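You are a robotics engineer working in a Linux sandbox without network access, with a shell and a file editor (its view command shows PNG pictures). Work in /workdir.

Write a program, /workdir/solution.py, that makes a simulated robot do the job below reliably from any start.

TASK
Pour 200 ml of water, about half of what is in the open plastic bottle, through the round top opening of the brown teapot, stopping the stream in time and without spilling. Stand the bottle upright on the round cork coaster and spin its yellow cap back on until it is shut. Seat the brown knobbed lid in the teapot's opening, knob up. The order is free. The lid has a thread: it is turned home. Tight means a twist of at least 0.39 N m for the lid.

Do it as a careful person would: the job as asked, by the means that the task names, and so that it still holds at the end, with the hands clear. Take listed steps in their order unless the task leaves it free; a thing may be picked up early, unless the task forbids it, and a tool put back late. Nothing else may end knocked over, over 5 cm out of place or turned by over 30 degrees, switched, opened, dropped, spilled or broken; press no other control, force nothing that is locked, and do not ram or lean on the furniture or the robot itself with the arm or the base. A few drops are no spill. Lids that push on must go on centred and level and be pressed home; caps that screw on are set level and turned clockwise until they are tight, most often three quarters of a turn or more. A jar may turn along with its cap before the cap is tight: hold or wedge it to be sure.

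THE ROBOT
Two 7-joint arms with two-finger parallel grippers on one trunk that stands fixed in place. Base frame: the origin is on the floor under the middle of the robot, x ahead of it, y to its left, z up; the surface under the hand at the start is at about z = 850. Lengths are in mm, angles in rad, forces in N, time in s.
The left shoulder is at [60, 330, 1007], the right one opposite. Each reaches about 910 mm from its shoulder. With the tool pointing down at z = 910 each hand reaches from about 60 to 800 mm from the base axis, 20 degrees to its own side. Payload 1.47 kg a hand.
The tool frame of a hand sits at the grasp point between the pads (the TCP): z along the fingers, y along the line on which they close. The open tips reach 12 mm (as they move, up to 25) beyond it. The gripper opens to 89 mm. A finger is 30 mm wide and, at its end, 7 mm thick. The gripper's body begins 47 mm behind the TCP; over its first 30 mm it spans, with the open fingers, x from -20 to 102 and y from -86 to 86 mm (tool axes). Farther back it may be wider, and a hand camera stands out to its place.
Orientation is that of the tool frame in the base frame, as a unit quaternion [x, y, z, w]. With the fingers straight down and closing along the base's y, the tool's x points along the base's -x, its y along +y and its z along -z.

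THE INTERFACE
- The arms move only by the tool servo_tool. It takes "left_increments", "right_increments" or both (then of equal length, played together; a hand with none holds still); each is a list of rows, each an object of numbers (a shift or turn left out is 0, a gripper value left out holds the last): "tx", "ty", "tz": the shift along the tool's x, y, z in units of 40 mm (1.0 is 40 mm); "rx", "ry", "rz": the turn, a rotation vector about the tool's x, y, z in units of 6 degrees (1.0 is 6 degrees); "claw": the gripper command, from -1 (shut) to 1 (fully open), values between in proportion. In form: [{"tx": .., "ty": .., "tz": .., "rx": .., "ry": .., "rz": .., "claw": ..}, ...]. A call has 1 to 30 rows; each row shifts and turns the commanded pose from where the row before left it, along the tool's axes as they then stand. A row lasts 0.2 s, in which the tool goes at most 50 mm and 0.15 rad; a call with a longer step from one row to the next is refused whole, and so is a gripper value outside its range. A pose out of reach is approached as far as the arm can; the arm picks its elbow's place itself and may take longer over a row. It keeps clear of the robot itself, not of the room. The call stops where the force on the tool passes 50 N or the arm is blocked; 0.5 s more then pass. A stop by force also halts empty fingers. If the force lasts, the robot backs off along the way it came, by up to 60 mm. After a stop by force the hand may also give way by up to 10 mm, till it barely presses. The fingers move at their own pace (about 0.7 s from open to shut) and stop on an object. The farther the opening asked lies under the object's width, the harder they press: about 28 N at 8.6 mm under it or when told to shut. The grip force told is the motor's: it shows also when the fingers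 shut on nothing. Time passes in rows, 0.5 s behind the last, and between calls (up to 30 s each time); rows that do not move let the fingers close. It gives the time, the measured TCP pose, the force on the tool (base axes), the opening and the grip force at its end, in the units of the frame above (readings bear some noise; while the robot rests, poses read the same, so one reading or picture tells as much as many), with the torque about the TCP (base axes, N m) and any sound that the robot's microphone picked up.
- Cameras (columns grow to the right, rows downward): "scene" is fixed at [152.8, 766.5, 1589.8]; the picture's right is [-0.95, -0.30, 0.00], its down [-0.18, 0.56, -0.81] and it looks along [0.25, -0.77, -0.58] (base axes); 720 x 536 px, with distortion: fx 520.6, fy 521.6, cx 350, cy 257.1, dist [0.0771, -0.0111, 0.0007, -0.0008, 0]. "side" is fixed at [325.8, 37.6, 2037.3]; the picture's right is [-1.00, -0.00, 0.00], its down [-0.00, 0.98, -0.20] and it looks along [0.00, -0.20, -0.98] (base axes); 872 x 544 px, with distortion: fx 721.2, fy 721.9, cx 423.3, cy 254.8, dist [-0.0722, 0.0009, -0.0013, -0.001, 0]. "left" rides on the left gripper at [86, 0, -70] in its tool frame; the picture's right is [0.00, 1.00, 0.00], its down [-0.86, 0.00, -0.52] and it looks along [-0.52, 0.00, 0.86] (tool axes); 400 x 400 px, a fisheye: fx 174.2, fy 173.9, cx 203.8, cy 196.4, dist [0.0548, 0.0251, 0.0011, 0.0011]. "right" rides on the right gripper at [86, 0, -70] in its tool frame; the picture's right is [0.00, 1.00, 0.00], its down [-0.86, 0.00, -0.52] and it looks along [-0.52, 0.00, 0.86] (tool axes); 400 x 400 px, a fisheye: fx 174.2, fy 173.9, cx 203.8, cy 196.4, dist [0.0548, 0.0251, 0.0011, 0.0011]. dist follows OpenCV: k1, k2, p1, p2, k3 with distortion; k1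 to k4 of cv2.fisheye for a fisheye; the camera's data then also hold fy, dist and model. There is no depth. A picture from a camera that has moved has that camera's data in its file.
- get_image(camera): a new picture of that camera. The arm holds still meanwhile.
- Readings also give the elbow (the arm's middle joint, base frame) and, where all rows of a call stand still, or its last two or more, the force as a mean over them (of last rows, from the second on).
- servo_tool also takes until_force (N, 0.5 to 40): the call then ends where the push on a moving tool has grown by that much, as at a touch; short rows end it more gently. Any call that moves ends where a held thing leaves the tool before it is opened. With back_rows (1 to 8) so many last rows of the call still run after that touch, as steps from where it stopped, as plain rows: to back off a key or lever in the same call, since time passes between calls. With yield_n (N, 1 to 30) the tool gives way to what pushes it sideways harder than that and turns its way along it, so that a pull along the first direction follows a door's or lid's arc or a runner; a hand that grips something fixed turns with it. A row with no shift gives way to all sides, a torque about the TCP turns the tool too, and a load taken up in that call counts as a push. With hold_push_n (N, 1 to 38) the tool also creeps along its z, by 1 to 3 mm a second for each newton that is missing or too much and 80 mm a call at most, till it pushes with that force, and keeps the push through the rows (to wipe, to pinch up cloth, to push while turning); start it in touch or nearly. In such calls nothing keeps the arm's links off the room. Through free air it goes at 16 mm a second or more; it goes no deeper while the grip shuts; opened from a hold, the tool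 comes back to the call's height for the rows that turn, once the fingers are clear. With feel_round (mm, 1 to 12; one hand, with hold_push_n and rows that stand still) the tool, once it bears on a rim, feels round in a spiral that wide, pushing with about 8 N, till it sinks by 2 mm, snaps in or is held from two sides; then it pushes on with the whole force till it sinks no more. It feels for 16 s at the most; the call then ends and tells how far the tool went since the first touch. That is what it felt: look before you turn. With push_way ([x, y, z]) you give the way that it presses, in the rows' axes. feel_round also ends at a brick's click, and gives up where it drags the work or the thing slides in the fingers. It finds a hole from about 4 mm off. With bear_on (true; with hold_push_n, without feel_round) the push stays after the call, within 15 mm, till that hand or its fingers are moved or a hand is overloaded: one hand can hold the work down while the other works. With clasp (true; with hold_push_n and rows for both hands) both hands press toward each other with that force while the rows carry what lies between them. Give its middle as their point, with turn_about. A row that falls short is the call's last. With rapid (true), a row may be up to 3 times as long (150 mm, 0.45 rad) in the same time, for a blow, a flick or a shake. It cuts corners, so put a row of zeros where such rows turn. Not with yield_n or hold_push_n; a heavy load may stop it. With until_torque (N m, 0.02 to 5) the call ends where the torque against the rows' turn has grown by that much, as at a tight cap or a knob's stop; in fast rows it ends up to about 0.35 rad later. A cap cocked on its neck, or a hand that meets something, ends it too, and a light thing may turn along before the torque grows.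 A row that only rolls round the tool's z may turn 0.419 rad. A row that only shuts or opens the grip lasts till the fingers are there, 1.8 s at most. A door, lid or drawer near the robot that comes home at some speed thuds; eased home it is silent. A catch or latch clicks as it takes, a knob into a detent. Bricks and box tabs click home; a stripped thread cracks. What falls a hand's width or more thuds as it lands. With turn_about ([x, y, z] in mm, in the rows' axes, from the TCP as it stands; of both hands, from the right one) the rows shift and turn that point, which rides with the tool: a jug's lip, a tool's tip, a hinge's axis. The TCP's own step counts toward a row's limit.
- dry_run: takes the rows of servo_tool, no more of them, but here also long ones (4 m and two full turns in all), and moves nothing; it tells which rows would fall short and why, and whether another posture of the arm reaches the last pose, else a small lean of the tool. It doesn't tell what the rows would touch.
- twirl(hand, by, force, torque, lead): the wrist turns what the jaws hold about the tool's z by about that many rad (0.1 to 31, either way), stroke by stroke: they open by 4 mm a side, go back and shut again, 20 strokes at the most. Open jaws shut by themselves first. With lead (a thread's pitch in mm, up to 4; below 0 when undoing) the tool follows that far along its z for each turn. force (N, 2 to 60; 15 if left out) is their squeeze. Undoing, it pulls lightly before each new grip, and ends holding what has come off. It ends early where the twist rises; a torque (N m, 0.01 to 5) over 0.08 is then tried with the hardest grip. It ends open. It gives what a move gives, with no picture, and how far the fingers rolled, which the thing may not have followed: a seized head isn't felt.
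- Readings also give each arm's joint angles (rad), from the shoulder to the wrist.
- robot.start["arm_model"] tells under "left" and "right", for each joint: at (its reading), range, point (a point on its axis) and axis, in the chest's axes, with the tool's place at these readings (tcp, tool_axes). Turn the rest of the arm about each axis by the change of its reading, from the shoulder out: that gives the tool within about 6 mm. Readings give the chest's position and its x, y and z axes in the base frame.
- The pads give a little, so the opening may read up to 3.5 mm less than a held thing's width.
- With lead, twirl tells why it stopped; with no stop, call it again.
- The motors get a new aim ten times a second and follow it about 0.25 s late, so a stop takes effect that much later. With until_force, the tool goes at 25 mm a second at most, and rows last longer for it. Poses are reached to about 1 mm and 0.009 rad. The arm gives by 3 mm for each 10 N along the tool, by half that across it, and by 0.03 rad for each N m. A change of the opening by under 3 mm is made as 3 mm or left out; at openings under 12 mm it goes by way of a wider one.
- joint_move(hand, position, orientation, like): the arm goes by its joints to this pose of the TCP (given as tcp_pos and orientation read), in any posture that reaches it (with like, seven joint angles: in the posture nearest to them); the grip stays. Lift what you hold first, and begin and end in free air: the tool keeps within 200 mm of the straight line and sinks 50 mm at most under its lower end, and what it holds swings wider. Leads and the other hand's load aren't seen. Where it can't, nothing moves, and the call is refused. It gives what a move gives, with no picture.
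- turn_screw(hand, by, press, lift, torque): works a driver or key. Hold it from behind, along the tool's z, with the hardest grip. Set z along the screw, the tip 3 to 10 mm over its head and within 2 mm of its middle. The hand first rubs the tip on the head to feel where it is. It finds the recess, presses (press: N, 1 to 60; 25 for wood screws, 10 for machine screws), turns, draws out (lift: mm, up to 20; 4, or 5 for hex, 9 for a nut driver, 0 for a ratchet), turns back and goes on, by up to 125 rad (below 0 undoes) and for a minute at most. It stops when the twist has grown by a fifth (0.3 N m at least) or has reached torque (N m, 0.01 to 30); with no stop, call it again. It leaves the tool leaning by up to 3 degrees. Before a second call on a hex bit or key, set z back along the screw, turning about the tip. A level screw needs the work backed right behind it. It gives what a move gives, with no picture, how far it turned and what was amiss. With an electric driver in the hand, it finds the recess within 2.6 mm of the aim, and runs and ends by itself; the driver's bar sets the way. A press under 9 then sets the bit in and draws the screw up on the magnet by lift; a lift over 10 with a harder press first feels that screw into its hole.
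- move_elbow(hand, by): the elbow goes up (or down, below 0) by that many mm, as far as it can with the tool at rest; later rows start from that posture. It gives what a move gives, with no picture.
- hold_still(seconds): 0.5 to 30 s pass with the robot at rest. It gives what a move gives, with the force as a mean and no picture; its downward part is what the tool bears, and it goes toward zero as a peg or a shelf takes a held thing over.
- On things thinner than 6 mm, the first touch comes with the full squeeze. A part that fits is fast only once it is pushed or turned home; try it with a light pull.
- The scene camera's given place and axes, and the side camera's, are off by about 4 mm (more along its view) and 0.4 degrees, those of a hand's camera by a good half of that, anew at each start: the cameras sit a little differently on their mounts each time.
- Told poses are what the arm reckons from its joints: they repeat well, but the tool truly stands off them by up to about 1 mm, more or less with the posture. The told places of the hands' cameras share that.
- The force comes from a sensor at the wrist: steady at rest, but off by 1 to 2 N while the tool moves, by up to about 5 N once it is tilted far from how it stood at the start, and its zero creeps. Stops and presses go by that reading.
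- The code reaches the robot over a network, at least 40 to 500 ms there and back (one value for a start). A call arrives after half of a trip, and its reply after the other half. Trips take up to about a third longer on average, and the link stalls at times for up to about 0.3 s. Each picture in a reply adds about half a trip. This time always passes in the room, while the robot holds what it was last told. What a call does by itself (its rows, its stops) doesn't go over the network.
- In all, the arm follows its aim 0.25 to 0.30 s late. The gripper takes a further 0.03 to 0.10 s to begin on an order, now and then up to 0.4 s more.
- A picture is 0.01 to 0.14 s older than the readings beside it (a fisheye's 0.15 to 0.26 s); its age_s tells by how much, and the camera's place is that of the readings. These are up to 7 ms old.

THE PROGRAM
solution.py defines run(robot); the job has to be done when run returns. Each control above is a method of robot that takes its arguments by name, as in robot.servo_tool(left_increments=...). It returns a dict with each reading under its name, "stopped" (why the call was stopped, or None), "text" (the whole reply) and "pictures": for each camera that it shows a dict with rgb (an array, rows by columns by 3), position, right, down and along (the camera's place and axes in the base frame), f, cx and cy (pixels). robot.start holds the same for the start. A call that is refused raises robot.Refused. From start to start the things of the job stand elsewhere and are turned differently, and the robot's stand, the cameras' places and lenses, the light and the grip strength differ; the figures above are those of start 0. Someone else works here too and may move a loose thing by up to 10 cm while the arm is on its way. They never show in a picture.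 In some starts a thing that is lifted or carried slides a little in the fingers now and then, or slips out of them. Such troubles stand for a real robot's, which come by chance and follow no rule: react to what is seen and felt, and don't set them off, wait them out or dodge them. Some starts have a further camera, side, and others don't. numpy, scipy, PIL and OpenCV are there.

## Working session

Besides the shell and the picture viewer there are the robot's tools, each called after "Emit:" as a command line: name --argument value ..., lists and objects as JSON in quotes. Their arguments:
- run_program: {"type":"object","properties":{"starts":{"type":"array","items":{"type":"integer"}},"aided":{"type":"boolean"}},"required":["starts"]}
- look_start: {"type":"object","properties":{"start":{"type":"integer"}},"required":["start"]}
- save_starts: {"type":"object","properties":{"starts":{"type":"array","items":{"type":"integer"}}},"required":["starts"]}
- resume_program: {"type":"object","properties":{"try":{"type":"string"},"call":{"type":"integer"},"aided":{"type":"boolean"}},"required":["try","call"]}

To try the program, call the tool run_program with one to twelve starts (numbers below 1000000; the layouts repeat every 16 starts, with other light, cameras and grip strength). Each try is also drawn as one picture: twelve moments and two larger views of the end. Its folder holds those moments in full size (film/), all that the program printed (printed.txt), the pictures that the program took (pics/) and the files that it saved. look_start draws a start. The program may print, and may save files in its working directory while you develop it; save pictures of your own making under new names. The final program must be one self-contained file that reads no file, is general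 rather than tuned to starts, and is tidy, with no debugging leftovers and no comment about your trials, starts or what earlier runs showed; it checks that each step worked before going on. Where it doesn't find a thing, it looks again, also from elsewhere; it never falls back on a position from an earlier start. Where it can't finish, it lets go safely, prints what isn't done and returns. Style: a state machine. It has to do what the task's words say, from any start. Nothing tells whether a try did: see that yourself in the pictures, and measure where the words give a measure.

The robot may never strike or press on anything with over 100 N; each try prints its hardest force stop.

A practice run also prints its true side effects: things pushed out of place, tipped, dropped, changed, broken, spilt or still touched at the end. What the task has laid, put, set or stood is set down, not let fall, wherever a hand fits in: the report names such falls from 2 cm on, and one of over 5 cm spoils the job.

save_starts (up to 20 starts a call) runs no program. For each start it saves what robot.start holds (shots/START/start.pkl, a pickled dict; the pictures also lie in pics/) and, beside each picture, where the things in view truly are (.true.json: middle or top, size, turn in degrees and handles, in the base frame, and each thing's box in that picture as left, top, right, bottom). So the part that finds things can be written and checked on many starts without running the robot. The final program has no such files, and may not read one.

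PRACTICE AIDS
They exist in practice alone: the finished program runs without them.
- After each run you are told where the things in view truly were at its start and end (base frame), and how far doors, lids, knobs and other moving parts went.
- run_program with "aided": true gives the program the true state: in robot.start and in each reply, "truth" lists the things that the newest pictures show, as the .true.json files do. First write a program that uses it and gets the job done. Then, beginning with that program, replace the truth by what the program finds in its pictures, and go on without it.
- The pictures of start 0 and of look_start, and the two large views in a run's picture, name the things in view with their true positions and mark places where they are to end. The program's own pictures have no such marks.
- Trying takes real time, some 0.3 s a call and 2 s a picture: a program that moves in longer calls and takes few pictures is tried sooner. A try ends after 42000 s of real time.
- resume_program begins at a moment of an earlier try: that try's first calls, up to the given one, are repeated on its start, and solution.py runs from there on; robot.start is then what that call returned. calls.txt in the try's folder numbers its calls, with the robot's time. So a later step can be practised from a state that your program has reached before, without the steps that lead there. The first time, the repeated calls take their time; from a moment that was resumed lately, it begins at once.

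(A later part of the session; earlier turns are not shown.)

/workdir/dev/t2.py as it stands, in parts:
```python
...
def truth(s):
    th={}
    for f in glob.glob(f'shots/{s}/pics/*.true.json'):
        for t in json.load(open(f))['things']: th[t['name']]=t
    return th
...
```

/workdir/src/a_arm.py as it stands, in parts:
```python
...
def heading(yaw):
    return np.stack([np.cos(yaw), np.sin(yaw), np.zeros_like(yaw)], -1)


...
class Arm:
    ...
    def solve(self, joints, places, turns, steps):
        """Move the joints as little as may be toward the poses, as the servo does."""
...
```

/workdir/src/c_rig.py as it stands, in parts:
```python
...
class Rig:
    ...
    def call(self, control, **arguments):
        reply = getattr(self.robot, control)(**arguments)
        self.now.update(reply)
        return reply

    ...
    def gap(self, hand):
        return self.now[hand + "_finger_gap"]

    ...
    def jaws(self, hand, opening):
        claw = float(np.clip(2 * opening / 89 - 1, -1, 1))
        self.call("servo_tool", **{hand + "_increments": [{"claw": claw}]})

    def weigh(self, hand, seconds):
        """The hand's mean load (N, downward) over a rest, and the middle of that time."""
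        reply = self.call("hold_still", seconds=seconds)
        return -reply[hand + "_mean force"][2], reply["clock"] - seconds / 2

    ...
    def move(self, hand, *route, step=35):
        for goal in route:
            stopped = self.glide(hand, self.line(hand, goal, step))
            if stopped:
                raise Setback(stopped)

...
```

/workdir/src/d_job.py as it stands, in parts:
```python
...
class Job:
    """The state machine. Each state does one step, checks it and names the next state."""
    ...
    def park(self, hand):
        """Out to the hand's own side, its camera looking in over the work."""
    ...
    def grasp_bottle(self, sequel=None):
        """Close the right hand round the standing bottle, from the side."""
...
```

Emit:
run_program --starts '[1,2,3,4,7,9,17,19]' --aided true

```text
start 1: the program crashed; ended at 67 s after 57 calls; force stops 0; side effects: water bottle is still touched; picture: runs/010_start1/film.png
truly, at the start (base frame, mm): water bottle middle [479.0, -7.0, 956.0], turned 112.0 degrees; teapot middle [516.0, -204.0, 909.0], turned -176.0 degrees; coaster middle [236.0, 340.0, 853.0], turned -137.0 degrees; teapot lid middle [254.0, -292.0, 870.0], turned 2.0 degrees; lid middle [280.0, -50.0, 856.0], turned -90.0 degrees; stapled receipt bundle middle [341.0, -430.0, 865.0], turned -95.0 degrees; rubber stamp middle [480.0, 100.0, 889.0], turned -80.0 degrees; front blue clip middle [226.0, -493.0, 905.0], turned to 160.0 degrees (shut 0.0, open 160.0); clear plastic box middle [338.0, -497.0, 891.0], turned -92.0 degrees
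truly, at the end (base frame, mm): water bottle middle [480.0, -7.0, 1137.0], turned 112.0 degrees; teapot middle [516.0, -204.0, 909.0], turned -176.0 degrees; coaster middle [236.0, 340.0, 853.0], turned -137.0 degrees; teapot lid middle [254.0, -292.0, 870.0], turned 2.0 degrees; rubber stamp middle [480.0, 100.0, 889.0], turned -80.0 degrees; binder clip middle [600.0, 70.0, 858.0], turned -60.0 degrees; voucher card middle [618.0, -50.0, 850.0], turned -87.0 degrees; lid middle [280.0, -50.0, 856.0], turned -90.0 degrees; pen middle [670.0, 140.0, 855.0], turned -20.0 degrees; ink pad middle [530.0, 250.0, 858.0], turned -90.0 degrees; calculator middle [750.0, 10.0, 860.0], turned -82.0 degrees; printer feed button middle [707.0, 270.0, 937.0], slid to -0.0 (shut 0.0, open 3.0)
truly, parts that move: front blue clip turns from 0 (shut) to 160 (open) degrees: 160 at the start, 160 to 160 on the way, 160 at the end; printer feed button slides from 0 (shut) to 3 (open) mm: -0 at the start, -0 to -0 on the way, -0 at the end
Traceback (most recent call last):
  File "solution.py", line 768, in run
    try: MAIN(r)
         ~~~~^^^
  File "solution.py", line 798, in MAIN
    route = j.choose("right", j.pour_route(rig.aim["right"][3] + turn, side), j.room("right", floor=TABLE + 42))
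  File "solution.py", line 430, in choose
    raise Setback("the %s arm has no clear way there" % hand)
<run_path>.Setback: the right arm has no clear way there

start 2: the program ran to its end; ended at 166 s after 153 calls; force stops 0; side effects: water bottle tipped; water bottle broken; spilled 209 ml or g; water bottle is still touched; something was spilt; picture: runs/010_start2/film.png
truly, at the start (base frame, mm): water bottle middle [256.0, 122.0, 956.0], turned -62.0 degrees; teapot middle [421.0, -190.0, 909.0], turned 13.0 degrees; coaster middle [346.0, 436.0, 853.0], turned 30.0 degrees; teapot lid middle [201.0, -32.0, 870.0], turned 174.0 degrees; rubber stamp middle [480.0, 150.0, 889.0], turned -80.0 degrees; lid middle [280.0, 0.0, 856.0], turned -90.0 degrees; ink pad middle [530.0, 300.0, 858.0], turned -90.0 degrees
truly, at the end (base frame, mm): water bottle middle [427.0, -104.0, 1076.0], turned -79.0 degrees; teapot middle [421.0, -190.0, 909.0], turned 13.0 degrees; coaster middle [346.0, 436.0, 853.0], turned 30.0 degrees; teapot lid middle [201.0, -32.0, 870.0], turned 174.0 degrees; lid middle [280.0, 0.0, 856.0], turned -90.0 degrees; voucher card middle [618.0, 0.0, 850.0], turned -87.0 degrees; rubber stamp middle [480.0, 150.0, 889.0], turned -80.0 degrees; binder clip middle [600.0, 120.0, 858.0], turned -60.0 degrees; stapled receipt bundle middle [341.0, -380.0, 865.0], turned -95.0 degrees; back blue clip middle [450.0, -451.0, 905.0], turned to 160.0 degrees (shut 0.0, open 160.0); clear plastic box middle [338.0, -447.0, 891.0], turned -92.0 degrees; calculator middle [750.0, 60.0, 860.0], turned -82.0 degrees; front blue clip middle [226.0, -443.0, 905.0], turned to 160.0 degrees (shut 0.0, open 160.0); pen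 middle [670.0, 190.0, 855.0], turned -20.0 degrees
truly, parts that move: printer feed button slides from 0 (shut) to 3 (open) mm: -0 at the start, -0 to -0 on the way, -0 at the end; back blue clip turns from 0 (shut) to 160 (open) degrees: 160 at the start, 160 to 160 on the way, 160 at the end; front blue clip turns from 0 (shut) to 160 (open) degrees: 160 at the start, 160 to 160 on the way, 160 at the end
  HEARD 37 MAIN/move crack
side 1.0 step 3.0 hold 6 last 87.9 bottle 430 g poured 212 gap 52.0

start 3: the program ran to its end; ended at 158 s after 148 calls; force stops 0; side effects: water bottle tipped; spilled 248 ml or g; water bottle is still touched; something was spilt; picture: runs/010_start3/film.png
truly, at the start (base frame, mm): water bottle middle [360.0, 66.0, 956.0], turned 87.0 degrees; teapot middle [536.0, -224.0, 909.0], turned -84.0 degrees; coaster middle [320.0, 372.0, 853.0], turned 7.0 degrees; teapot lid middle [281.0, -252.0, 870.0], turned 148.0 degrees; lid middle [330.0, -100.0, 856.0], turned -90.0 degrees; rubber stamp middle [530.0, 50.0, 889.0], turned -80.0 degrees; ink pad middle [580.0, 200.0, 858.0], turned -90.0 degrees
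truly, at the end (base frame, mm): water bottle middle [418.0, 8.0, 1075.0], turned 71.0 degrees; teapot middle [536.0, -224.0, 909.0], turned -84.0 degrees; coaster middle [320.0, 372.0, 853.0], turned 7.0 degrees; teapot lid middle [281.0, -252.0, 870.0], turned 148.0 degrees; rubber stamp middle [530.0, 50.0, 889.0], turned -80.0 degrees; lid middle [330.0, -100.0, 856.0], turned -90.0 degrees; binder clip middle [650.0, 20.0, 858.0], turned -60.0 degrees; ink pad middle [580.0, 200.0, 858.0], turned -90.0 degrees; voucher card middle [668.0, -100.0, 850.0], turned -87.0 degrees; pen middle [720.0, 90.0, 855.0], turned -20.0 degrees; printer feed button middle [757.0, 220.0, 937.0], slid to -0.0 (shut 0.0, open 3.0); calculator middle [800.0, -40.0, 860.0], turned -82.0 degrees
truly, parts that move: printer feed button slides from 0 (shut) to 3 (open) mm: -0 at the start, -0 to -0 on the way, -0 at the end
side 1.0 step 3.0 hold 4 last 90.0 bottle 423 g poured 247 gap 54.9

start 4: the program ran to its end; ended at 159 s after 135 calls; force stops 0; side effects: water bottle tipped; spilled 165 ml or g; water bottle is still touched; something was spilt; picture: runs/010_start4/film.png
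truly, at the start (base frame, mm): water bottle middle [228.0, -94.0, 956.0], turned -94.0 degrees; teapot middle [509.0, -216.0, 909.0], turned 86.0 degrees; coaster middle [302.0, 409.0, 853.0], turned -156.0 degrees; teapot lid middle [361.0, -233.0, 870.0], turned -72.0 degrees; rubber stamp middle [530.0, 100.0, 889.0], turned -80.0 degrees; lid middle [330.0, -50.0, 856.0], turned -90.0 degrees; binder clip middle [650.0, 70.0, 858.0], turned -60.0 degrees; ink pad middle [580.0, 250.0, 858.0], turned -90.0 degrees; voucher card middle [668.0, -50.0, 850.0], turned -87.0 degrees
truly, at the end (base frame, mm): water bottle middle [421.0, -97.0, 1074.0], turned -80.0 degrees; teapot middle [509.0, -216.0, 909.0], turned 86.0 degrees; coaster middle [302.0, 409.0, 853.0], turned -156.0 degrees; teapot lid middle [361.0, -233.0, 870.0], turned -72.0 degrees; lid middle [330.0, -50.0, 856.0], turned -90.0 degrees; rubber stamp middle [530.0, 100.0, 889.0], turned -80.0 degrees; voucher card middle [668.0, -50.0, 850.0], turned -87.0 degrees; binder clip middle [650.0, 70.0, 858.0], turned -60.0 degrees; stapled receipt bundle middle [391.0, -430.0, 865.0], turned -95.0 degrees; ink pad middle [580.0, 250.0, 858.0], turned -90.0 degrees; pen middle [720.0, 140.0, 855.0], turned -20.0 degrees; back blue clip middle [500.0, -501.0, 905.0], turned to 160.0 degrees (shut 0.0, open 160.0); calculator middle [800.0, 10.0, 860.0], turned -82.0 degrees; clear plastic box middle [388.0, -497.0, 891.0], turned -92.0 degrees
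truly, parts that move: front blue clip turns from 0 (shut) to 160 (open) degrees: 160 at the start, 160 to 160 on the way, 160 at the end; back blue clip turns from 0 (shut) to 160 (open) degrees: 160 at the start, 160 to 160 on the way, 160 at the end
side 1.0 step 4.0 hold 6 last 86.1 bottle 437 g poured 170 gap 53.6

start 7: the program ran to its end; ended at 187 s after 154 calls; force stops 0; side effects: water bottle tipped; water bottle broken; spilled 241 ml or g; water bottle is still touched; something was spilt; picture: runs/010_start7/film.png
truly, at the start (base frame, mm): water bottle middle [347.0, 101.0, 956.0], turned -60.0 degrees; teapot middle [471.0, -179.0, 909.0], turned -108.0 degrees; coaster middle [203.0, 336.0, 853.0], turned 108.0 degrees; teapot lid middle [206.0, -71.0, 870.0], turned 179.0 degrees; lid middle [280.0, -50.0, 856.0], turned -90.0 degrees; rubber stamp middle [480.0, 100.0, 889.0], turned -80.0 degrees
truly, at the end (base frame, mm): water bottle middle [411.0, 12.0, 1072.0], turned -93.0 degrees; teapot middle [471.0, -179.0, 909.0], turned -108.0 degrees; coaster middle [203.0, 336.0, 853.0], turned 108.0 degrees; teapot lid middle [206.0, -71.0, 870.0], turned 179.0 degrees; rubber stamp middle [480.0, 100.0, 889.0], turned -80.0 degrees; lid middle [280.0, -50.0, 856.0], turned -90.0 degrees; binder clip middle [600.0, 70.0, 858.0], turned -60.0 degrees; voucher card middle [618.0, -50.0, 850.0], turned -87.0 degrees; ink pad middle [530.0, 250.0, 858.0], turned -90.0 degrees; pen middle [670.0, 140.0, 855.0], turned -20.0 degrees; calculator middle [750.0, 10.0, 860.0], turned -82.0 degrees; printer feed button middle [707.0, 270.0, 937.0], slid to -0.0 (shut 0.0, open 3.0)
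truly, parts that move: printer feed button slides from 0 (shut) to 3 (open) mm: -0 at the start, -0 to -0 on the way, -0 at the end
  HEARD 34 MAIN/move crack
side 1.0 step 3.0 hold 6 last 89.6 bottle 420 g poured 235 gap 49.5

start 9: the program crashed; ended at 153 s after 140 calls; force stops 0; side effects: water bottle tipped; spilled 288 ml or g; water bottle is still touched; something was spilt; picture: runs/010_start9/film.png
truly, at the start (base frame, mm): water bottle middle [336.0, 24.0, 956.0], turned 116.0 degrees; teapot middle [493.0, -180.0, 909.0], turned -94.0 degrees; coaster middle [315.0, 209.0, 853.0], turned -65.0 degrees; teapot lid middle [195.0, -245.0, 870.0], turned -83.0 degrees; rubber stamp middle [480.0, 100.0, 889.0], turned -80.0 degrees; lid middle [280.0, -50.0, 856.0], turned -90.0 degrees; binder clip middle [600.0, 70.0, 858.0], turned -60.0 degrees; ink pad middle [530.0, 250.0, 858.0], turned -90.0 degrees; voucher card middle [618.0, -50.0, 850.0], turned -87.0 degrees
truly, at the end (base frame, mm): water bottle middle [419.0, 21.0, 1084.0], turned 59.0 degrees; teapot middle [493.0, -180.0, 909.0], turned -94.0 degrees; coaster middle [315.0, 209.0, 853.0], turned -65.0 degrees; teapot lid middle [195.0, -245.0, 870.0], turned -83.0 degrees; rubber stamp middle [480.0, 100.0, 889.0], turned -80.0 degrees; lid middle [280.0, -50.0, 856.0], turned -90.0 degrees; binder clip middle [600.0, 70.0, 858.0], turned -60.0 degrees; voucher card middle [618.0, -50.0, 850.0], turned -87.0 degrees; ink pad middle [530.0, 250.0, 858.0], turned -90.0 degrees; pen middle [670.0, 140.0, 855.0], turned -20.0 degrees; calculator middle [750.0, 10.0, 860.0], turned -82.0 degrees; printer feed button middle [707.0, 270.0, 937.0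], slid to -0.0 (shut 0.0, open 3.0)
truly, parts that move: printer feed button slides from 0 (shut) to 3 (open) mm: -0 at the start, -0 to -0 on the way, -0 at the end
  REFUSED servo_tool ['MAIN'] row 3 steps farther than a row can; nothing moved
Traceback (most recent call last):
  File "solution.py", line 768, in run
    try: MAIN(r)
         ~~~~^^^
  File "solution.py", line 806, in MAIN
    r.tag='back'; rig.glide('right',[j.pour_pose(yaw,side*np.radians(t)) for t in (last-5,last-11,72,67,64)])
                  ~~~~~~~~~^^^^^^^^^^^^^^^^^^^^^^^^^^^^^^^^^^^^^^^^^^^^^^^^^^^^^^^^^^^^^^^^^^^^^^^^^^^^^^^^^^
  File "solution.py", line 268, in glide
    reply = self.call("servo_tool", **{hand + "_increments": rows[first:first + 30]}, **options)
  File "solution.py", line 229, in call
    reply = getattr(self.robot, control)(**arguments)
  File "solution.py", line 757, in call
    try: rep=f(**kw)
             ~^^^^^^
Refused: row 3 steps farther than a row can; nothing moved

start 17: the program crashed; ended at 80 s after 58 calls; force stops 0; side effects: water bottle broken; water bottle is still touched; picture: runs/010_start17/film.png
truly, at the start (base frame, mm): water bottle middle [479.0, -7.0, 956.0], turned 112.0 degrees; teapot middle [516.0, -204.0, 909.0], turned -176.0 degrees; coaster middle [236.0, 340.0, 853.0], turned -137.0 degrees; teapot lid middle [254.0, -292.0, 870.0], turned 2.0 degrees; rubber stamp middle [480.0, 100.0, 889.0], turned -80.0 degrees; lid middle [280.0, -50.0, 856.0], turned -90.0 degrees
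truly, at the end (base frame, mm): water bottle middle [480.0, -7.0, 1136.0], turned 111.0 degrees; teapot middle [516.0, -204.0, 909.0], turned -176.0 degrees; coaster middle [236.0, 340.0, 853.0], turned -137.0 degrees; teapot lid middle [254.0, -292.0, 870.0], turned 2.0 degrees; rubber stamp middle [480.0, 100.0, 889.0], turned -80.0 degrees; binder clip middle [600.0, 70.0, 858.0], turned -60.0 degrees; voucher card middle [618.0, -50.0, 850.0], turned -87.0 degrees; lid middle [280.0, -50.0, 856.0], turned -90.0 degrees; pen middle [670.0, 140.0, 855.0], turned -20.0 degrees; ink pad middle [530.0, 250.0, 858.0], turned -90.0 degrees; calculator middle [750.0, 10.0, 860.0], turned -82.0 degrees; printer feed button middle [707.0, 270.0, 937.0], slid to -0.0 (shut 0.0, open 3.0)
truly, parts that move: printer feed button slides from 0 (shut) to 3 (open) mm: -0 at the start, -0 to -0 on the way, -0 at the end
  HEARD 39 MAIN/jig/weigh crack
Traceback (most recent call last):
  File "solution.py", line 768, in run
    try: MAIN(r)
         ~~~~^^^
  File "solution.py", line 798, in MAIN
    route = j.choose("right", j.pour_route(rig.aim["right"][3] + turn, side), j.room("right", floor=TABLE + 42))
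  File "solution.py", line 430, in choose
    raise Setback("the %s arm has no clear way there" % hand)
<run_path>.Setback: the right arm has no clear way there

start 19: the program crashed; ended at 0 s after 0 calls; force stops 0; side effects: none; picture: runs/010_start19/film.png
truly, at the start (base frame, mm): water bottle middle [360.0, 66.0, 956.0], turned 87.0 degrees; teapot middle [536.0, -224.0, 909.0], turned -84.0 degrees; coaster middle [320.0, 372.0, 853.0], turned 7.0 degrees; teapot lid middle [281.0, -252.0, 870.0], turned 148.0 degrees
truly, at the end (base frame, mm): water bottle middle [360.0, 66.0, 956.0], turned 87.0 degrees; teapot middle [536.0, -224.0, 909.0], turned -84.0 degrees; coaster middle [320.0, 372.0, 853.0], turned 7.0 degrees; teapot lid middle [281.0, -252.0, 870.0], turned 148.0 degrees
Traceback (most recent call last):
  File "solution.py", line 768, in run
    try: MAIN(r)
         ~~~~^^^
  File "solution.py", line 774, in MAIN
    j=Job(r); j.survey(); rig=j.rig
              ~~~~~~~~^^
  File "solution.py", line 620, in survey
    for name, xy in self.eye.survey(self.at).items():
                    ~~~~~~~~~~~~~~~^^^^^^^^^
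  File "solution.py", line 208, in survey
    def survey(s,at): return {n:s.xy(n) for n in TRUE}
                                ~~~~^^^
  File "solution.py", line 205, in xy
    t=s.rig.robot.truth[TRUE[n]]; c=np.array(t['centre'][:2])
      ~~~~~~~~~~~~~~~~~^^^^^^^^^
KeyError: 'lid'
```

```bash
cd /workdir && python3 - <<'E'
import pickle
for s in (1,2,3,4,7,9,17):
    L=pickle.load(open(f'runs/010_start{s}/log.pkl','rb'))
    print('start',s)
    o=[];last=None
    for e in L[1:]:
        r=e['reply']
        if 'right_finger_gap' in r and r['right_finger_gap']<80:
            k=(r['right_finger_gap'],round(r['right_gripper_force']))
            if last is None or abs(k[0]-last[0])>.3 or abs(k[1]-last[1])>1 or 'heard' in r: o.append((e['n'],r['clock'],r['right_finger_gap'],r['right_gripper_force'],r.get('heard',''))); last=k
    print(o[:22])
E
grep -n "jaws\|claw" dev/e*.py | head -20; ls runs
```

```text
start 1
[(34, 42.3, 54.4, 26.1, ''), (36, 43.9, 53.6, 23.7, '')]
start 2
[(35, 39.2, 52.5, 24.5, ''), (37, 40.7, 51.5, 22.9, 'crack'), (60, 70.4, 52.0, 23.0, '')]
start 3
[(35, 39.3, 54.9, 22.6, '')]
start 4
[(32, 39.0, 54.3, 25.6, ''), (34, 40.7, 54.0, 24.0, ''), (57, 71.5, 53.6, 23.8, ''), (131, 154.4, 53.6, 22.3, ''), (134, 157.5, 53.6, 23.8, '')]
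start 7
[(32, 41.2, 52.6, 23.9, ''), (34, 43.6, 49.5, 24.2, 'crack'), (114, 140.4, 49.9, 24.0, ''), (116, 142.6, 49.5, 23.1, '')]
start 9
[(35, 39.6, 53.6, 23.0, ''), (62, 72.7, 54.0, 23.0, ''), (120, 132.7, 53.6, 22.7, '')]
start 17
[(35, 50.5, 53.6, 24.9, ''), (37, 52.6, 52.8, 23.0, ''), (39, 55.0, 52.8, 23.3, 'crack')]
dev/e2.py:12:    b.claw(h,45)
dev/e2.py:15:    b.claw(h,0); sh('grip'); b.pic(h,'lid_grip')
dev/e2.py:26:    b.claw(h,50); b.move(h,[pc[0],pc[1],1100]); b.pic(h,'lid_end'); tr()
dev/e3.py:18:    b.claw(h,0); sh('grip'); b.pic(h,'b_grip'); tr(); wt('grip')
dev/e3.py:40:    b.claw(h,89); wt('tare'); wt('tare'); tr(); b.move(h,p-65*hd)
dev/e4.py:16:        b.claw(h,g); wt('grip %d'%g,1)
dev/e4.py:17:    b.claw(h,89); b.claw(h,59)
dev/e4.py:33:    b.claw(h,89); wt('tare'); b.move(h,p-65*hd); b.pic('scene'); print(T['water bottle'])
002_start3
003_start3
004_start3
005_start14
005_start3
006_start14
009_start3
010_start1
010_start17
010_start19
010_start2
010_start3
010_start4
010_start7
010_start9
```

```bash
cd /workdir && cat dev/e4.py; cut -c1-220 runs/005_start3/printed.txt | head -40;  cut -c1-220 runs/005_start14/printed.txt | head -30; grep -n "def claw" -A4 dev/kit.py
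```

```text
def run(robot):
    b=Bot(robot); T=b.truth; h='right'
    def sh(t): b.show(h,t)
    def wt(tag,t=3):
        r=b.still(t); print('W',tag,r['clock'],r[h+'_mean force'],r[h+'_finger_gap'],r[h+'_gripper_force'],r['left_mean force'][2]); return r[h+'_mean force'][2]
    bot=np.array(T['water bottle']['centre'][:2]); yaw=np.radians(T['teapot']['yaw'])
    pot=np.array(T['teapot']['centre'][:2])+3.5*np.array([np.cos(yaw),np.sin(yaw)]); co=np.array(T['coaster']['centre'][:2])
    a=Arm(robot.start,h); P=plan(a,bot,pot,yaw,co)
    b.move('left',[330,560,1250],Rz(np.radians(90))@DOWN); b.show('left','park')
    hd=heading(P['yaw']); R=side(P['yaw'],PITCH); p=np.array([*bot,TABLE+GRIP_H])-DEPTH*hd
    r=b.jm(h,p-65*hd+200*UP,R,P['qhigh'])
    b.move(h,p-65*hd); b.move(h,p,R,step=15); wt('tare')
    for i in range(3):
        b.move(h,p+15*UP,R); wt('empty up'); b.move(h,p,R); wt('empty down')
    for g in [62,59,56,52]:
        b.claw(h,g); wt('grip %d'%g,1)
    b.claw(h,89); b.claw(h,59)
    b.move(h,p+15*UP,R,step=5); wt('lift'); wt('lift')
    b.move(h,p+130*UP,R,step=20); wt('lift2')
    y2=np.array([P['y2']]); sg=np.array([P['sg']])
    def pp(d):
        p,R=pour_pose(pot,y2,sg,np.radians(d)); return p[0],R[0]
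    b.move(h,*pp(0),step=25,astep=.06); wt('over');wt('over')
    for i in range(4):
        b.move(h,pp(0)[0]+10*UP,pp(0)[1]); wt('o up'); b.move(h,*pp(0)); wt('o down')
    b.path(h,[pp(d) for d in range(4,61,4)]); wt('60')
    for i in range(5):
        b.path(h,[pp(d) for d in (64,68,70)]); wt('70'); b.path(h,[pp(d) for d in (66,62,60)]); wt('60')
    for i in range(6): wt('60 still',20)
    b.path(h,[pp(x) for x in np.linspace(56,0,15)]); wt('back'); wt('back')
    b.move(h,p+130*UP,R,step=25,astep=.06); wt('lift2'); b.move(h,p+15*UP,R,step=20); wt('lift')
    b.move(h,p-8*UP,R,step=2,until_force=4); sh('down')
    b.claw(h,89); wt('tare'); b.move(h,p-65*hd); b.pic('scene'); print(T['water bottle'])
park t 6.7 p [330.1, 560.2, 1249.7] F [-0.1, 0.0, -0.1] M [-0.01, -0.01, 0.01] gap 88.8 0.0 q [0.602, -0.449, -0.834, 1.421, -0.363, 2.007, -1.908] 
W tare 16.2 [-0.34, -0.15, -1.24] 88.8 0.0 -0.25
W empty up 20.5 [-0.4, -0.22, -1.3] 88.8 0.0 -0.27
W empty down 24.8 [-0.51, -0.11, -1.1] 88.8 0.1 -0.25
W empty up 29.2 [-0.3, -0.05, -1.5] 88.8 0.1 -0.22
W empty down 33.5 [-0.37, -0.26, -1.18] 88.8 0.1 -0.14
W empty up 37.9 [-0.46, -0.12, -1.41] 88.8 0.2 -0.26
W empty down 42.2 [-0.35, -0.15, -1.15] 88.8 0.1 -0.43
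W grip 62 44.8 [-0.84, -0.22, -1.1] 62.0 0.1 -0.44
W grip 59 47.8 [-0.5, -0.76, -1.09] 60.5 5.0 -0.4
W grip 56 50.2 [-0.23, -0.82, -1.0] 58.4 11.3 -0.39
W grip 52 53.3 [-0.38, -0.5, -1.1] 57.2 17.3 -0.41
W lift 60.4 [-0.46, -0.09, -5.41] 60.1 3.7 -0.47
W lift 63.9 [-0.44, -0.05, -5.38] 60.1 3.5 -0.47
W lift2 69.3 [-0.29, -0.17, -5.45] 60.1 3.5 -0.42
W over 76.0 [-0.41, -0.08, -4.96] 60.1 3.6 -0.06
W over 79.6 [-0.43, -0.09, -4.93] 60.1 3.3 -0.05
W o up 83.9 [-0.12, -0.15, -5.2] 60.1 3.4 -0.1
W o down 88.3 [-0.35, -0.03, -4.91] 60.1 3.8 0.08
W o up 92.7 [-0.49, -0.14, -5.27] 60.1 3.4 0.12
W o down 97.2 [-0.46, -0.22, -5.24] 60.1 3.3 -0.04
W o up 101.5 [-0.3, -0.17, -5.22] 60.1 3.5 -0.04
W o down 105.9 [-0.3, -0.14, -5.12] 60.1 3.0 -0.03
W o up 110.2 [-0.5, -0.21, -5.26] 60.1 3.2 0.0
W o down 114.6 [-0.39, -0.07, -5.33] 60.1 3.6 0.02
STOP stopped in row 14 (right hand): the held thing left the tool; the commanded pose is now the measured one
W 60 121.5 [-3.26, -0.83, 1.72] 59.5 3.9 -0.03
Traceback (most recent call last):
  File "solution.py", line 203, in run
    b.path(h,[pp(d) for d in (64,68,70)]); wt('70'); b.path(h,[pp(d) for d in (66,62,60)]); wt('60')
    ~~~~~~^^^^^^^^^^^^^^^^^^^^^^^^^^^^^^^
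  File "solution.py", line 34, in path
    rep=s.take(s.r.servo_tool(**{h+'_increments':rows[i:i+30]},**kw))
               ~~~~~~~~~~~~~~^^^^^^^^^^^^^^^^^^^^^^^^^^^^^^^^^^^^^^^
park t 6.5 p [329.9, 560.5, 1250.9] F [-0.1, 0.0, 0.1] M [0.01, -0.04, 0.01] gap 88.8 0.1 q [0.422, -0.374, -0.766, 1.424, -0.284, 1.977, -1.991] 
W tare 16.1 [-0.56, -0.33, 0.24] 88.8 0.1 0.05
W empty up 20.5 [-0.84, -0.33, 0.07] 88.8 0.0 -0.02
W empty down 24.9 [-0.54, -0.08, 0.41] 88.8 0.1 -0.04
W empty up 29.3 [-0.53, -0.29, 0.09] 88.8 0.0 -0.11
W empty down 33.9 [-0.58, -0.37, 0.39] 88.8 0.1 -0.19
W empty up 38.3 [-0.78, -0.41, 0.33] 88.8 0.0 -0.26
W empty down 42.8 [-0.6, -0.35, -0.03] 88.8 0.1 0.06
W grip 62 45.4 [-1.84, -0.43, 0.38] 62.4 0.8 0.08
W grip 59 48.0 [-1.29, -0.62, 0.35] 60.1 4.7 0.06
W grip 56 50.6 [-1.1, -0.64, 0.33] 58.4 9.2 0.09
W grip 52 53.2 [-1.13, -0.91, 0.57] 56.4 16.5 0.1
W lift 60.4 [-0.45, -0.2, -3.85] 60.1 3.3 0.1
W lift 63.9 [-0.48, -0.23, -3.89] 60.1 3.6 0.13
W lift2 69.3 [-0.81, -0.13, -3.42] 58.8 0.0 -0.08
STOP stopped in row 1 (right hand): the held thing left the tool; the commanded pose is now the measured one
W over 73.8 [-0.79, 0.02, 0.09] 58.8 0.0 -0.19
W over 77.3 [-0.8, 0.01, 0.03] 58.8 0.1 -0.2
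W o up 83.1 [-0.38, -0.7, -0.07] 58.8 0.1 -0.21
W o down 87.5 [-0.79, -0.62, -0.01] 58.8 0.0 -0.18
W o up 91.9 [-0.44, -0.5, -0.04] 58.8 0.1 -0.19
W o down 96.3 [-0.98, -0.56, 0.04] 58.8 0.0 -0.21
W o up 100.6 [-0.58, -0.45, -0.18] 58.8 0.1 -0.19
W o down 105.0 [-0.78, -0.48, 0.16] 58.8 0.1 -0.11
W o up 109.4 [-0.39, -0.47, 0.14] 58.8 0.1 -0.09
W o down 113.8 [-0.91, -0.64, 0.16] 58.8 0.1 -0.03
W 60 121.0 [-0.71, -0.59, 0.06] 58.8 0.0 0.13
W 70 125.7 [-0.87, -0.66, 0.12] 58.8 0.0 0.04
W 60 130.5 [-0.81, -0.38, 0.0] 58.8 0.0 0.02
W 70 135.3 [-0.66, -0.7, 0.04] 58.8 0.0 -0.31
43:    def claw(s,h,gap):
44-        return s.take(s.r.servo_tool(**{h+'_increments':[{'claw':float(np.clip(gap/89*2-1,-1,1))}]}))
45-    def jm(s,h,p,R,like=None):
46-        kw={} if like is None else {'like':[float(v) for v in like]}
47-        return s.take(s.r.joint_move(hand=h,position=[float(v) for v in p],orientation=[float(v) for v in Rot.from_matrix(R).as_quat()],**kw))
```

```bash
cd /workdir && cat > dev/flowdata.py <<'E'
import pickle, numpy as np
from scipy.spatial.transform import Rotation as Rot
def tilt_of(q):
    R=Rot.from_quat(q).as_matrix(); up=np.array([np.cos(np.radians(5)),0,-np.sin(np.radians(5))])
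    return np.degrees(np.arccos((R@up)[2]))
def load(path):
    L=pickle.load(open(path+'/log.pkl','rb')); out=[]
    for e in L[1:]:
        r=e['reply']
        if 'clock' not in r: continue
        out.append(dict(name=e['name'],tag=e['tag'],who=e['who'],t=r['clock'],tilt=tilt_of(r['right_orientation']),w=-r['right_mean force'][2] if 'right_mean force' in r else np.nan,sec=e['args'].get('seconds'),rows=len(e['args'].get('right_increments',[]))))
    return out
E
python3 - <<'E'
exec(open('/workdir/dev/flowdata.py').read())
for s in (2,3,4,7,9):
    D=load(f'/workdir/runs/010_start{s}'); print('start',s)
    for tag in ('empty','full','before','after'):
        w=[d['w'] for d in D if d['tag']==tag]
        if w: print(' ',tag,np.round(w,2),round(np.mean(w),3),round(np.std(w),2))
    line=''
    for i,d in enumerate(D):
        if d['tag']=='flow':
            if D[i-1]['tag']!='flow': print(line); line='  %.1f t=%.1f (%.1f +%.1f):'%(d['tilt'],D[i-1]['t'],D[i-1]['t']-D[i-2]['t'],d['t']-D[i-1]['t'])
            line+=' %.2f'%d['w']
    print(line)
E
```

```text
start 2
  empty [-0.11 -0.34 -0.38 -0.35 -0.14 -0.25 -0.1  -0.07 -0.08 -0.24] -0.206 0.11
  full [3.86 4.   4.03 4.01 4.03 3.95 4.08 4.07 4.12 3.95] 4.01 0.07
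  before [3.68 3.76 3.56 3.51 3.6  3.62 3.74 3.64 3.64 3.67] 3.642 0.07
  after [1.6  1.66 1.59 1.55 1.58 1.55 1.59 1.47 1.57 1.45] 1.561 0.06

  67.8 t=94.0 (0.8 +1.1): 3.46
  72.8 t=95.9 (0.8 +1.1): 3.49 3.52 3.53 3.54 3.56 3.60
  76.2 t=103.1 (0.9 +1.0): 3.63 3.62 3.59 3.59 3.59 3.62
  78.5 t=110.2 (0.8 +1.1): 3.64 3.61 3.58 3.58 3.57 3.56
  82.1 t=117.4 (0.9 +1.0): 3.52 3.38 3.29 3.26 3.18 3.13
  84.5 t=124.5 (0.8 +1.0): 2.77 2.59 2.51 2.43 2.39 2.39
  88.3 t=131.6 (0.8 +1.1): 2.39 2.20 2.05 1.94 1.91 1.85 1.82 1.79 1.75 1.72 1.72 1.74
start 3
  empty [0.98 1.02 0.99 0.88 0.98 0.97 0.91 0.99 1.05 0.89] 0.966 0.05
  full [4.98 5.13 5.13 5.17 5.14 4.96 4.96 5.25 5.25 5.23] 5.12 0.11
  before [5.05 4.93 4.93 5.06 5.13 5.22 5.08 5.22 5.1  4.99] 5.071 0.1
  after [2.62 2.76 2.67 2.5  2.61 2.73 2.69 2.71 2.45 2.71] 2.645 0.1

  68.1 t=91.7 (0.7 +1.1): 5.16
  72.0 t=93.6 (0.8 +1.1): 5.07 5.07 5.07 5.10
  74.8 t=98.6 (0.8 +1.1): 5.01 5.04 5.03 5.04
  78.2 t=103.6 (0.8 +1.1): 5.28 5.21 5.18 5.14
  80.8 t=108.7 (0.8 +1.0): 4.82 4.72 4.69 4.63
  84.0 t=113.7 (0.8 +1.1): 4.31 4.16 4.10 4.01
  86.9 t=118.7 (0.8 +1.1): 4.05 3.91 3.79 3.73
  90.1 t=123.8 (0.8 +1.0): 3.51 3.33 3.20 3.11 3.06 2.98 2.96 2.95 2.94 2.91 2.86 2.86
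start 4
  empty [1.62 1.53 1.55 1.46 1.53 1.28 1.64 1.46 1.48 1.59] 1.514 0.1
  full [5.85 5.84 5.64 5.78 5.82 5.8  5.82 5.86 5.78 5.84] 5.803 0.06
  before [5.96 5.93 5.84 5.98 5.9  5.75 5.88 5.73 5.91 5.91] 5.879 0.08
  after [4.24 4.22 4.34 4.21 4.2  4.14 4.32 4.04 4.21 4.17] 4.209 0.08

  68.2 t=97.3 (1.0 +1.2): 5.82
  74.3 t=99.4 (0.9 +1.1): 5.87 5.87 5.86 5.88 5.89 5.88
  77.9 t=107.2 (0.9 +1.1): 5.97 5.96 5.96 5.96 5.98 5.97
  82.4 t=115.0 (0.9 +1.2): 5.62 5.45 5.39 5.32 5.28 5.21
  85.8 t=122.8 (0.9 +1.2): 4.76 4.57 4.45 4.37 4.33 4.29 4.28 4.25 4.21 4.20 4.19
start 7
  empty [-0.06 -0.09 -0.17 -0.21 -0.39 -0.33 -0.2  -0.18  0.12 -0.24] -0.175 0.14
  full [3.72 4.17 3.84 3.97 3.75 3.95 3.97 4.02 3.98 4.09] 3.946 0.13
  before [4.14 3.94 3.84 3.76 3.98 3.93 3.91 4.02 4.03 3.86] 3.941 0.1
  after [1.96 1.54 1.42 1.47 1.76 1.64 1.59 1.66 1.71 1.63] 1.638 0.15

  68.1 t=101.1 (0.9 +1.2): 4.13
  71.6 t=103.2 (0.9 +1.2): 4.00 4.02 4.02 4.01 4.01
  74.7 t=110.2 (1.0 +1.1): 3.95 3.95 3.96 3.97 3.97 3.98
  77.5 t=118.3 (1.0 +1.2): 4.10 4.08 4.06 4.03 4.01 4.01
  80.6 t=126.3 (0.9 +1.2): 3.87 3.82 3.76 3.71 3.68
  83.5 t=133.3 (1.0 +1.2): 3.04 2.88 2.81 2.76 2.70 2.67
  86.6 t=141.4 (1.0 +1.2): 2.88 2.72 2.63 2.56 2.51 2.48
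  89.7 t=149.5 (0.9 +1.2): 2.24 2.11 1.99 1.93 1.91 1.87 1.86 1.86 1.86 1.82 1.81
start 9
  empty [1.68 1.7  1.75 1.7  1.59 1.53 1.54 1.57 1.63 1.64] 1.633 0.07
  full [5.81 5.84 5.82 5.84 5.75 5.71 5.8  5.82 6.   5.99] 5.838 0.09
  before [6.05 6.11 6.1  6.1  6.12 6.06 5.99 6.01 6.15 6.11] 6.08 0.05

  68.0 t=94.2 (0.9 +1.0): 6.03
  73.4 t=96.2 (1.0 +1.1): 5.95 5.94 5.95 5.98 6.00 5.98
  76.8 t=103.5 (0.8 +1.1): 6.12 6.13 6.14 6.14 6.13 6.11
  79.8 t=110.8 (0.8 +1.1): 6.03 5.98 5.92 5.88 5.85 5.83
  82.9 t=118.1 (0.8 +1.1): 5.58 5.43 5.32 5.22 5.18 5.09
  85.2 t=125.4 (0.8 +1.1): 5.00 4.89 4.82 4.74 4.69 4.67
  88.8 t=132.7 (0.8 +1.1): 4.40 4.24 4.16 4.07 4.03 3.98
  91.9 t=140.0 (0.9 +1.1): 3.76 3.60 3.49 3.44 3.35 3.31 3.32 3.26 3.29 3.28 3.27 3.27
```

```bash
cd /workdir && cat > dev/fitflow.py <<'E'
exec(open('/workdir/dev/flowdata.py').read())
from scipy.optimize import least_squares
TG=[60,65,70,74,76,78,80,82,84,86,88,90,92,94,98]; VG=[500,487,468,442,423,396,360,318,272,225,178,133,91,54,5]
from scipy.interpolate import PchipInterpolator
VE=PchipInterpolator(TG,VG)
RUNS={'010_start2':209,'010_start3':248,'010_start4':165,'010_start7':241,'010_start9':288}
def prep(run):
    D=load('/workdir/runs/'+run); i0=[i for i,d in enumerate(D) if d['tag']=='flow'][0]-1
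    kt=[D[i0-1]['t']]; ka=[64.]; S=[]; hold=0
    for i in range(i0,len(D)):
        d=D[i]
        if d['tag'] in('after',): break
        if d['name']=='servo_tool':
            n=d['rows']; kt+=[d['t']-.5-.2*n+.2,d['t']-.5+.3]; ka+=[ka[-1],d['tilt']]; hold+=1
            if d['tag']=='back': break
        else: S.append((d['t']-.25,d['w'],hold))
    T=np.arange(kt[0],kt[-1]+(3 if ka[-1]<70 else .5),.1); return T,np.interp(T,kt,ka),np.array(S)
P={r:prep(r) for r in RUNS}
def sim(T,A,v0,k,n,sc,dl):
    ve=VE(np.clip(A+dl,60,98))*sc; v=v0; o=np.empty(len(T))
    for i in range(len(T)):
        v-=.1*k*(max(v-ve[i],0)/30)**n; o[i]=v0-v
    return o
def res(x,verbose=False,tot=True):
    k,n,sc=x[:3]; out=[]
    for j,(r,(T,A,S)) in enumerate(P.items()):
        v0,dl=x[3+2*j:5+2*j]; o=sim(T,A,v0,k,n,sc,dl); e=S[:,1]/.00981+np.interp(S[:,0],T,o)
        t=S[:,0]-S[0,0]; C=1.3**2*np.eye(len(t))+1.1**2*np.minimum.outer(t,t)+14**2*(S[:,2][:,None]==S[:,2])+500**2
        z=np.linalg.solve(np.linalg.cholesky(C),e-e.mean()); out+=[z,[(o[-1]-RUNS[r])/(1 if tot else 1000),dl/1.]]
        if verbose: print(r,'v0 %.0f dl %.2f tot %.1f true %d chi %.2f'%(v0,dl,o[-1],RUNS[r],z.std()))
    return np.concatenate(out)
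f=least_squares(res,[8,1.5,1]+[400,0]*len(P),x_scale=[1,.1,.02]+[5,.2]*len(P)); print(f.x[:3],f.cost*2/len(f.fun)); res(f.x,True)
g=least_squares(lambda y:res(np.r_[f.x[:3],y],tot=False),f.x[3:]); res(np.r_[f.x[:3],g.x],True,False)
E
python3 dev/fitflow.py
```

```text
[7.75281129 1.20862343 1.02330719] 2.353439703434094
010_start2 v0 422 dl -1.38 tot 209.3 true 209 chi 1.22
010_start3 v0 467 dl -3.45 tot 248.4 true 248 chi 1.00
010_start4 v0 397 dl 0.07 tot 164.9 true 165 chi 0.75
010_start7 v0 373 dl 0.69 tot 241.2 true 241 chi 0.94
010_start9 v0 424 dl 1.10 tot 287.2 true 288 chi 2.56
010_start2 v0 419 dl -0.59 tot 225.5 true 209 chi 1.19
010_start3 v0 462 dl -2.17 tot 274.1 true 248 chi 0.97
010_start4 v0 394 dl 0.00 tot 160.5 true 165 chi 0.75
010_start7 v0 380 dl 0.63 tot 246.8 true 241 chi 0.93
010_start9 v0 381 dl 1.45 tot 251.1 true 288 chi 2.34
```

```bash
cd /workdir && python3 - <<'E'
import pickle, numpy as np
for s in (2,3,4,7,9):
    L=pickle.load(open(f'runs/010_start{s}/log.pkl','rb'))
    R=[(e['reply']['clock'],*e['reply']['left_mean force'],*e['reply']['right_mean force'],L[i-1]['name']=='hold_still',e['tag']=='flow') for i,e in enumerate(L) if e['name']=='hold_still']
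    R=np.array(R); d=np.diff(R,axis=0); same=R[1:,7]>0
    print(s,'left step same',d[same,1:4].std(0).round(3),'after right moved',d[~same,1:4].std(0).round(3),'right xy same',d[same,4:6].std(0).round(3),'moved',d[~same&(d[:,0]<3),4:7].std(0).round(3))
    dt=np.abs(R[:,0,None]-R[:,0]); dv=((R[:,None,1:4]-R[:,1:4])**2).mean(-1)
    print('   variogram',[(a,round(float(np.sqrt(dv[(dt>a*.8)&(dt<a*1.25)].mean())),3)) for a in (1.1,2.2,4.4,9,18,36,70)])
    if s==2: print(np.round(R[R[:,8]>0][:,[0,1,2,3,4,5,6]],2)[:26])
E
```

```text
2 left step same [0.019 0.022 0.016] after right moved [0.035 0.029 0.035] right xy same [0.021 0.018] moved [0.098 0.093 0.112]
   variogram [(1.1, 0.019), (2.2, 0.029), (4.4, 0.046), (9, 0.062), (18, 0.085), (36, 0.107), (70, 0.133)]
[[ 9.510e+01  3.400e-01  5.800e-01 -2.900e-01  8.500e-01  2.060e+00
  -3.460e+00]
 [ 9.700e+01  3.300e-01  5.500e-01 -2.700e-01  7.900e-01  2.240e+00
  -3.490e+00]
 [ 9.800e+01  3.000e-01  5.900e-01 -2.800e-01  7.600e-01  2.250e+00
  -3.520e+00]
 [ 9.910e+01  3.100e-01  5.900e-01 -2.600e-01  7.700e-01  2.240e+00
  -3.530e+00]
 [ 1.001e+02  2.900e-01  5.800e-01 -2.400e-01  7.500e-01  2.260e+00
  -3.540e+00]
 [ 1.012e+02  3.000e-01  5.500e-01 -2.700e-01  7.800e-01  2.260e+00
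  -3.560e+00]
 [ 1.022e+02  3.200e-01  5.300e-01 -2.900e-01  8.100e-01  2.270e+00
  -3.600e+00]
 [ 1.041e+02  3.300e-01  5.700e-01 -2.800e-01  1.040e+00  2.080e+00
  -3.630e+00]
 [ 1.052e+02  3.200e-01  5.700e-01 -2.800e-01  1.000e+00  2.080e+00
  -3.620e+00]
 [ 1.062e+02  3.100e-01  5.600e-01 -3.000e-01  1.000e+00  2.080e+00
  -3.590e+00]
 [ 1.073e+02  3.000e-01  5.700e-01 -2.900e-01  1.020e+00  2.090e+00
  -3.590e+00]
 [ 1.083e+02  3.300e-01  6.000e-01 -2.800e-01  1.000e+00  2.070e+00
  -3.590e+00]
 [ 1.094e+02  3.300e-01  5.900e-01 -2.700e-01  1.000e+00  2.080e+00
  -3.620e+00]
 [ 1.113e+02  1.800e-01  5.400e-01 -1.300e-01  8.800e-01  2.010e+00
  -3.640e+00]
 [ 1.123e+02  2.100e-01  5.900e-01 -1.300e-01  9.200e-01  1.990e+00
  -3.610e+00]
 [ 1.134e+02  2.300e-01  5.800e-01 -1.400e-01  9.000e-01  1.980e+00
  -3.580e+00]
 [ 1.144e+02  2.500e-01  6.000e-01 -1.200e-01  8.900e-01  1.960e+00
  -3.580e+00]
 [ 1.155e+02  2.600e-01  6.100e-01 -1.200e-01  9.100e-01  1.970e+00
  -3.570e+00]
 [ 1.165e+02  2.800e-01  6.100e-01 -1.400e-01  9.100e-01  2.000e+00
  -3.560e+00]
 [ 1.184e+02  3.000e-01  5.800e-01 -1.900e-01  8.300e-01  2.070e+00
  -3.520e+00]
 [ 1.195e+02  3.000e-01  5.300e-01 -1.600e-01  8.500e-01  2.090e+00
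  -3.380e+00]
 [ 1.205e+02  3.500e-01  5.700e-01 -1.700e-01  8.600e-01  2.050e+00
  -3.290e+00]
 [ 1.216e+02  3.400e-01  5.900e-01 -1.300e-01  8.600e-01  2.040e+00
  -3.260e+00]
 [ 1.226e+02  3.300e-01  5.700e-01 -1.300e-01  8.800e-01  2.050e+00
  -3.180e+00]
 [ 1.237e+02  3.000e-01  5.700e-01 -1.500e-01  9.000e-01  2.070e+00
  -3.130e+00]
 [ 1.255e+02  2.700e-01  5.600e-01 -1.400e-01  9.200e-01  2.120e+00
  -2.770e+00]]
3 left step same [0.017 0.019 0.015] after right moved [0.052 0.044 0.052] right xy same [0.023 0.018] moved [0.139 0.131 0.142]
   variogram [(1.1, 0.017), (2.2, 0.04), (4.4, 0.049), (9, 0.074), (18, 0.101), (36, 0.183), (70, 0.275)]
4 left step same [0.013 0.013 0.011] after right moved [0.029 0.037 0.038] right xy same [0.023 0.019] moved [0.134 0.091 0.153]
   variogram [(1.1, 0.013), (2.2, 0.03), (4.4, 0.039), (9, 0.047), (18, 0.061), (36, 0.094), (70, 0.097)]
7 left step same [0.013 0.013 0.009] after right moved [0.026 0.019 0.021] right xy same [0.011 0.012] moved [0.111 0.122 0.202]
   variogram [(1.1, 0.012), (2.2, 0.018), (4.4, 0.024), (9, 0.031), (18, 0.044), (36, 0.065), (70, 0.094)]
9 left step same [0.011 0.009 0.013] after right moved [0.031 0.04  0.033] right xy same [0.025 0.027] moved [0.079 0.072 0.097]
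   variogram [(1.1, 0.011), (2.2, 0.022), (4.4, 0.037), (9, 0.048), (18, 0.075), (36, 0.097), (70, 0.078)]
```

```bash
cd /workdir && python3 - <<'E'
s=open('dev/fitflow.py').read()
s=s.replace("T=np.arange(kt[0],kt[-1]+(3 if ka[-1]<70 else .5),.1)","T=np.arange(kt[0],max(kt[-1]+1,S[-1][0]+1),.1)")
s=s.replace("1.3**2*np.eye(len(t))+1.1**2*np.minimum.outer(t,t)+14**2*","0.8**2*np.eye(len(t))+1.6**2*np.minimum.outer(t,t)+9**2*")
s=s.replace("dl/1.]","dl/.25]").replace("VE(np.clip(A+dl,60,98))*sc","VE(np.clip(A+dl+sc,60,98))").replace("[8,1.5,1]+[400,0]","[8,1.5,0]+[390,0]").replace("[1,.1,.02]","[1,.1,.2]")
s+="""
for j,(r,(T,A,S)) in enumerate(P.items()):
    k,n,sc=f.x[:3]; v0,dl=f.x[3+2*j:5+2*j]; o=sim(T,A,v0,k,n,sc,dl); e=S[:,1]/.00981+np.interp(S[:,0],T,o); e-=e.mean()
    print(r,' | '.join(' '.join('%.0f'%v for v in e[S[:,2]==h]) for h in np.unique(S[:,2])))
"""
open('dev/fitflow.py','w').write(s)
E
python3 dev/fitflow.py
```

```text
[8.42946905 1.02746746 2.46732579] 1.2118065262668565
010_start2 v0 329 dl -0.05 tot 208.9 true 209 chi 1.25
010_start3 v0 330 dl -0.01 tot 248.0 true 248 chi 1.39
010_start4 v0 334 dl -0.01 tot 164.9 true 165 chi 0.90
010_start7 v0 330 dl 0.02 tot 240.9 true 241 chi 1.01
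010_start9 v0 337 dl 0.04 tot 288.2 true 288 chi 1.01
010_start2 v0 324 dl -0.04 tot 204.0 true 209 chi 1.25
010_start3 v0 329 dl 0.00 tot 246.6 true 248 chi 1.39
010_start4 v0 328 dl -0.00 tot 159.6 true 165 chi 0.89
010_start7 v0 327 dl 0.04 tot 238.2 true 241 chi 1.01
010_start9 v0 346 dl -0.04 tot 295.8 true 288 chi 0.99
010_start2 -19 | -16 -13 -12 -11 -9 -5 | -2 -3 -6 -6 -6 -3 | -1 -4 -7 -7 -8 -9 | 7 6 6 11 8 7 | -9 -14 -12 -14 -12 -9 | 20 18 14 11 15 14 14 14 12 10 11 14
010_start3 1 | -8 -8 -8 -5 | -14 -11 -12 -11 | 13 6 3 -1 | -23 -25 -23 -24 | -29 -29 -23 -24 | 10 11 11 14 | 20 19 18 17 19 15 17 18 19 18 14 14
010_start4 -5 | 0 0 -1 1 2 1 | 10 9 9 9 11 10 | 1 -1 5 5 7 4 | -9 -11 -10 -9 -7 -6 -4 -4 -7 -7 -7
010_start7 13 | -1 1 1 0 0 | -6 -6 -5 -4 -4 -3 | 10 7 5 2 0 0 | -1 2 2 1 0 | -41 -43 -41 -39 -41 -41 | 8 8 10 10 10 11 | 13 14 12 13 16 16 17 19 20 17 17
010_start9 -3 | -11 -12 -11 -8 -6 -8 | 6 7 8 8 7 5 | 5 5 2 1 -1 -1 | -3 -4 -6 -8 -7 -12 | -0 -1 1 -1 -1 0 | 1 1 4 3 6 5 | 7 4 1 3 -1 -1 3 -1 3 3 3 4
```

```bash
cd /workdir && cat > dev/eye_truth.py <<'E'
TRUE={'bottle':'water bottle','teapot':'teapot','lid':'teapot lid','cap':'lid','coaster':'coaster'}
class Eye:
    def __init__(s,rig): s.rig=rig; s.spout=0.
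    def xy(s,n):
        if TRUE[n] not in s.rig.robot.truth: return None
        t=s.rig.robot.truth[TRUE[n]]; c=np.array(t['centre'][:2])
        if n=='teapot': c=c+3.5*heading(np.radians(t['yaw']))[:2]; s.spout=np.radians(t['yaw']+180)
        return c
    def survey(s,at): return {n:s.xy(n) for n in TRUE if s.xy(n) is not None}
    def locate(s,hand,name,near,foot):
        s.rig.robot.tag='loc_'+name; s.rig.call('get_image',camera=hand); return s.xy(name)
    def in_hand(s,hand,name,first):
        s.rig.robot.tag='hand_'+name; s.rig.call('get_image',camera=hand); return None
E
cat > dev/x3.py <<'E'
def MAIN(r):
    j=Job(r); j.survey(); rig=j.rig; j.park('left'); j.grip=lambda h,n:None
    j.grasp_bottle(); aim=rig.aim['right']; o=''
    for g in (54,52,50,48,46,0):
        rig.jaws('right',66); rig.jaws('right',g); o+=' | %d: %.1f %.1fN'%(g,rig.gap('right'),rig.now['right_gripper_force'])
        rig.move('right',aim+[0,0,10,0,0],step=5); rig.weigh('right',3); o+=' -> %.1f %.1fN'%(rig.gap('right'),rig.now['right_gripper_force']); rig.move('right',aim,step=5)
        if any('heard' in e['reply'] for e in r.log): o+=' CRACK'; break
    print(o)
E
cat src/a_arm.py dev/eye_truth.py src/c_rig.py src/d_job.py dev/logwrap.py dev/x3.py > solution.py
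```

```text
(no output)
```

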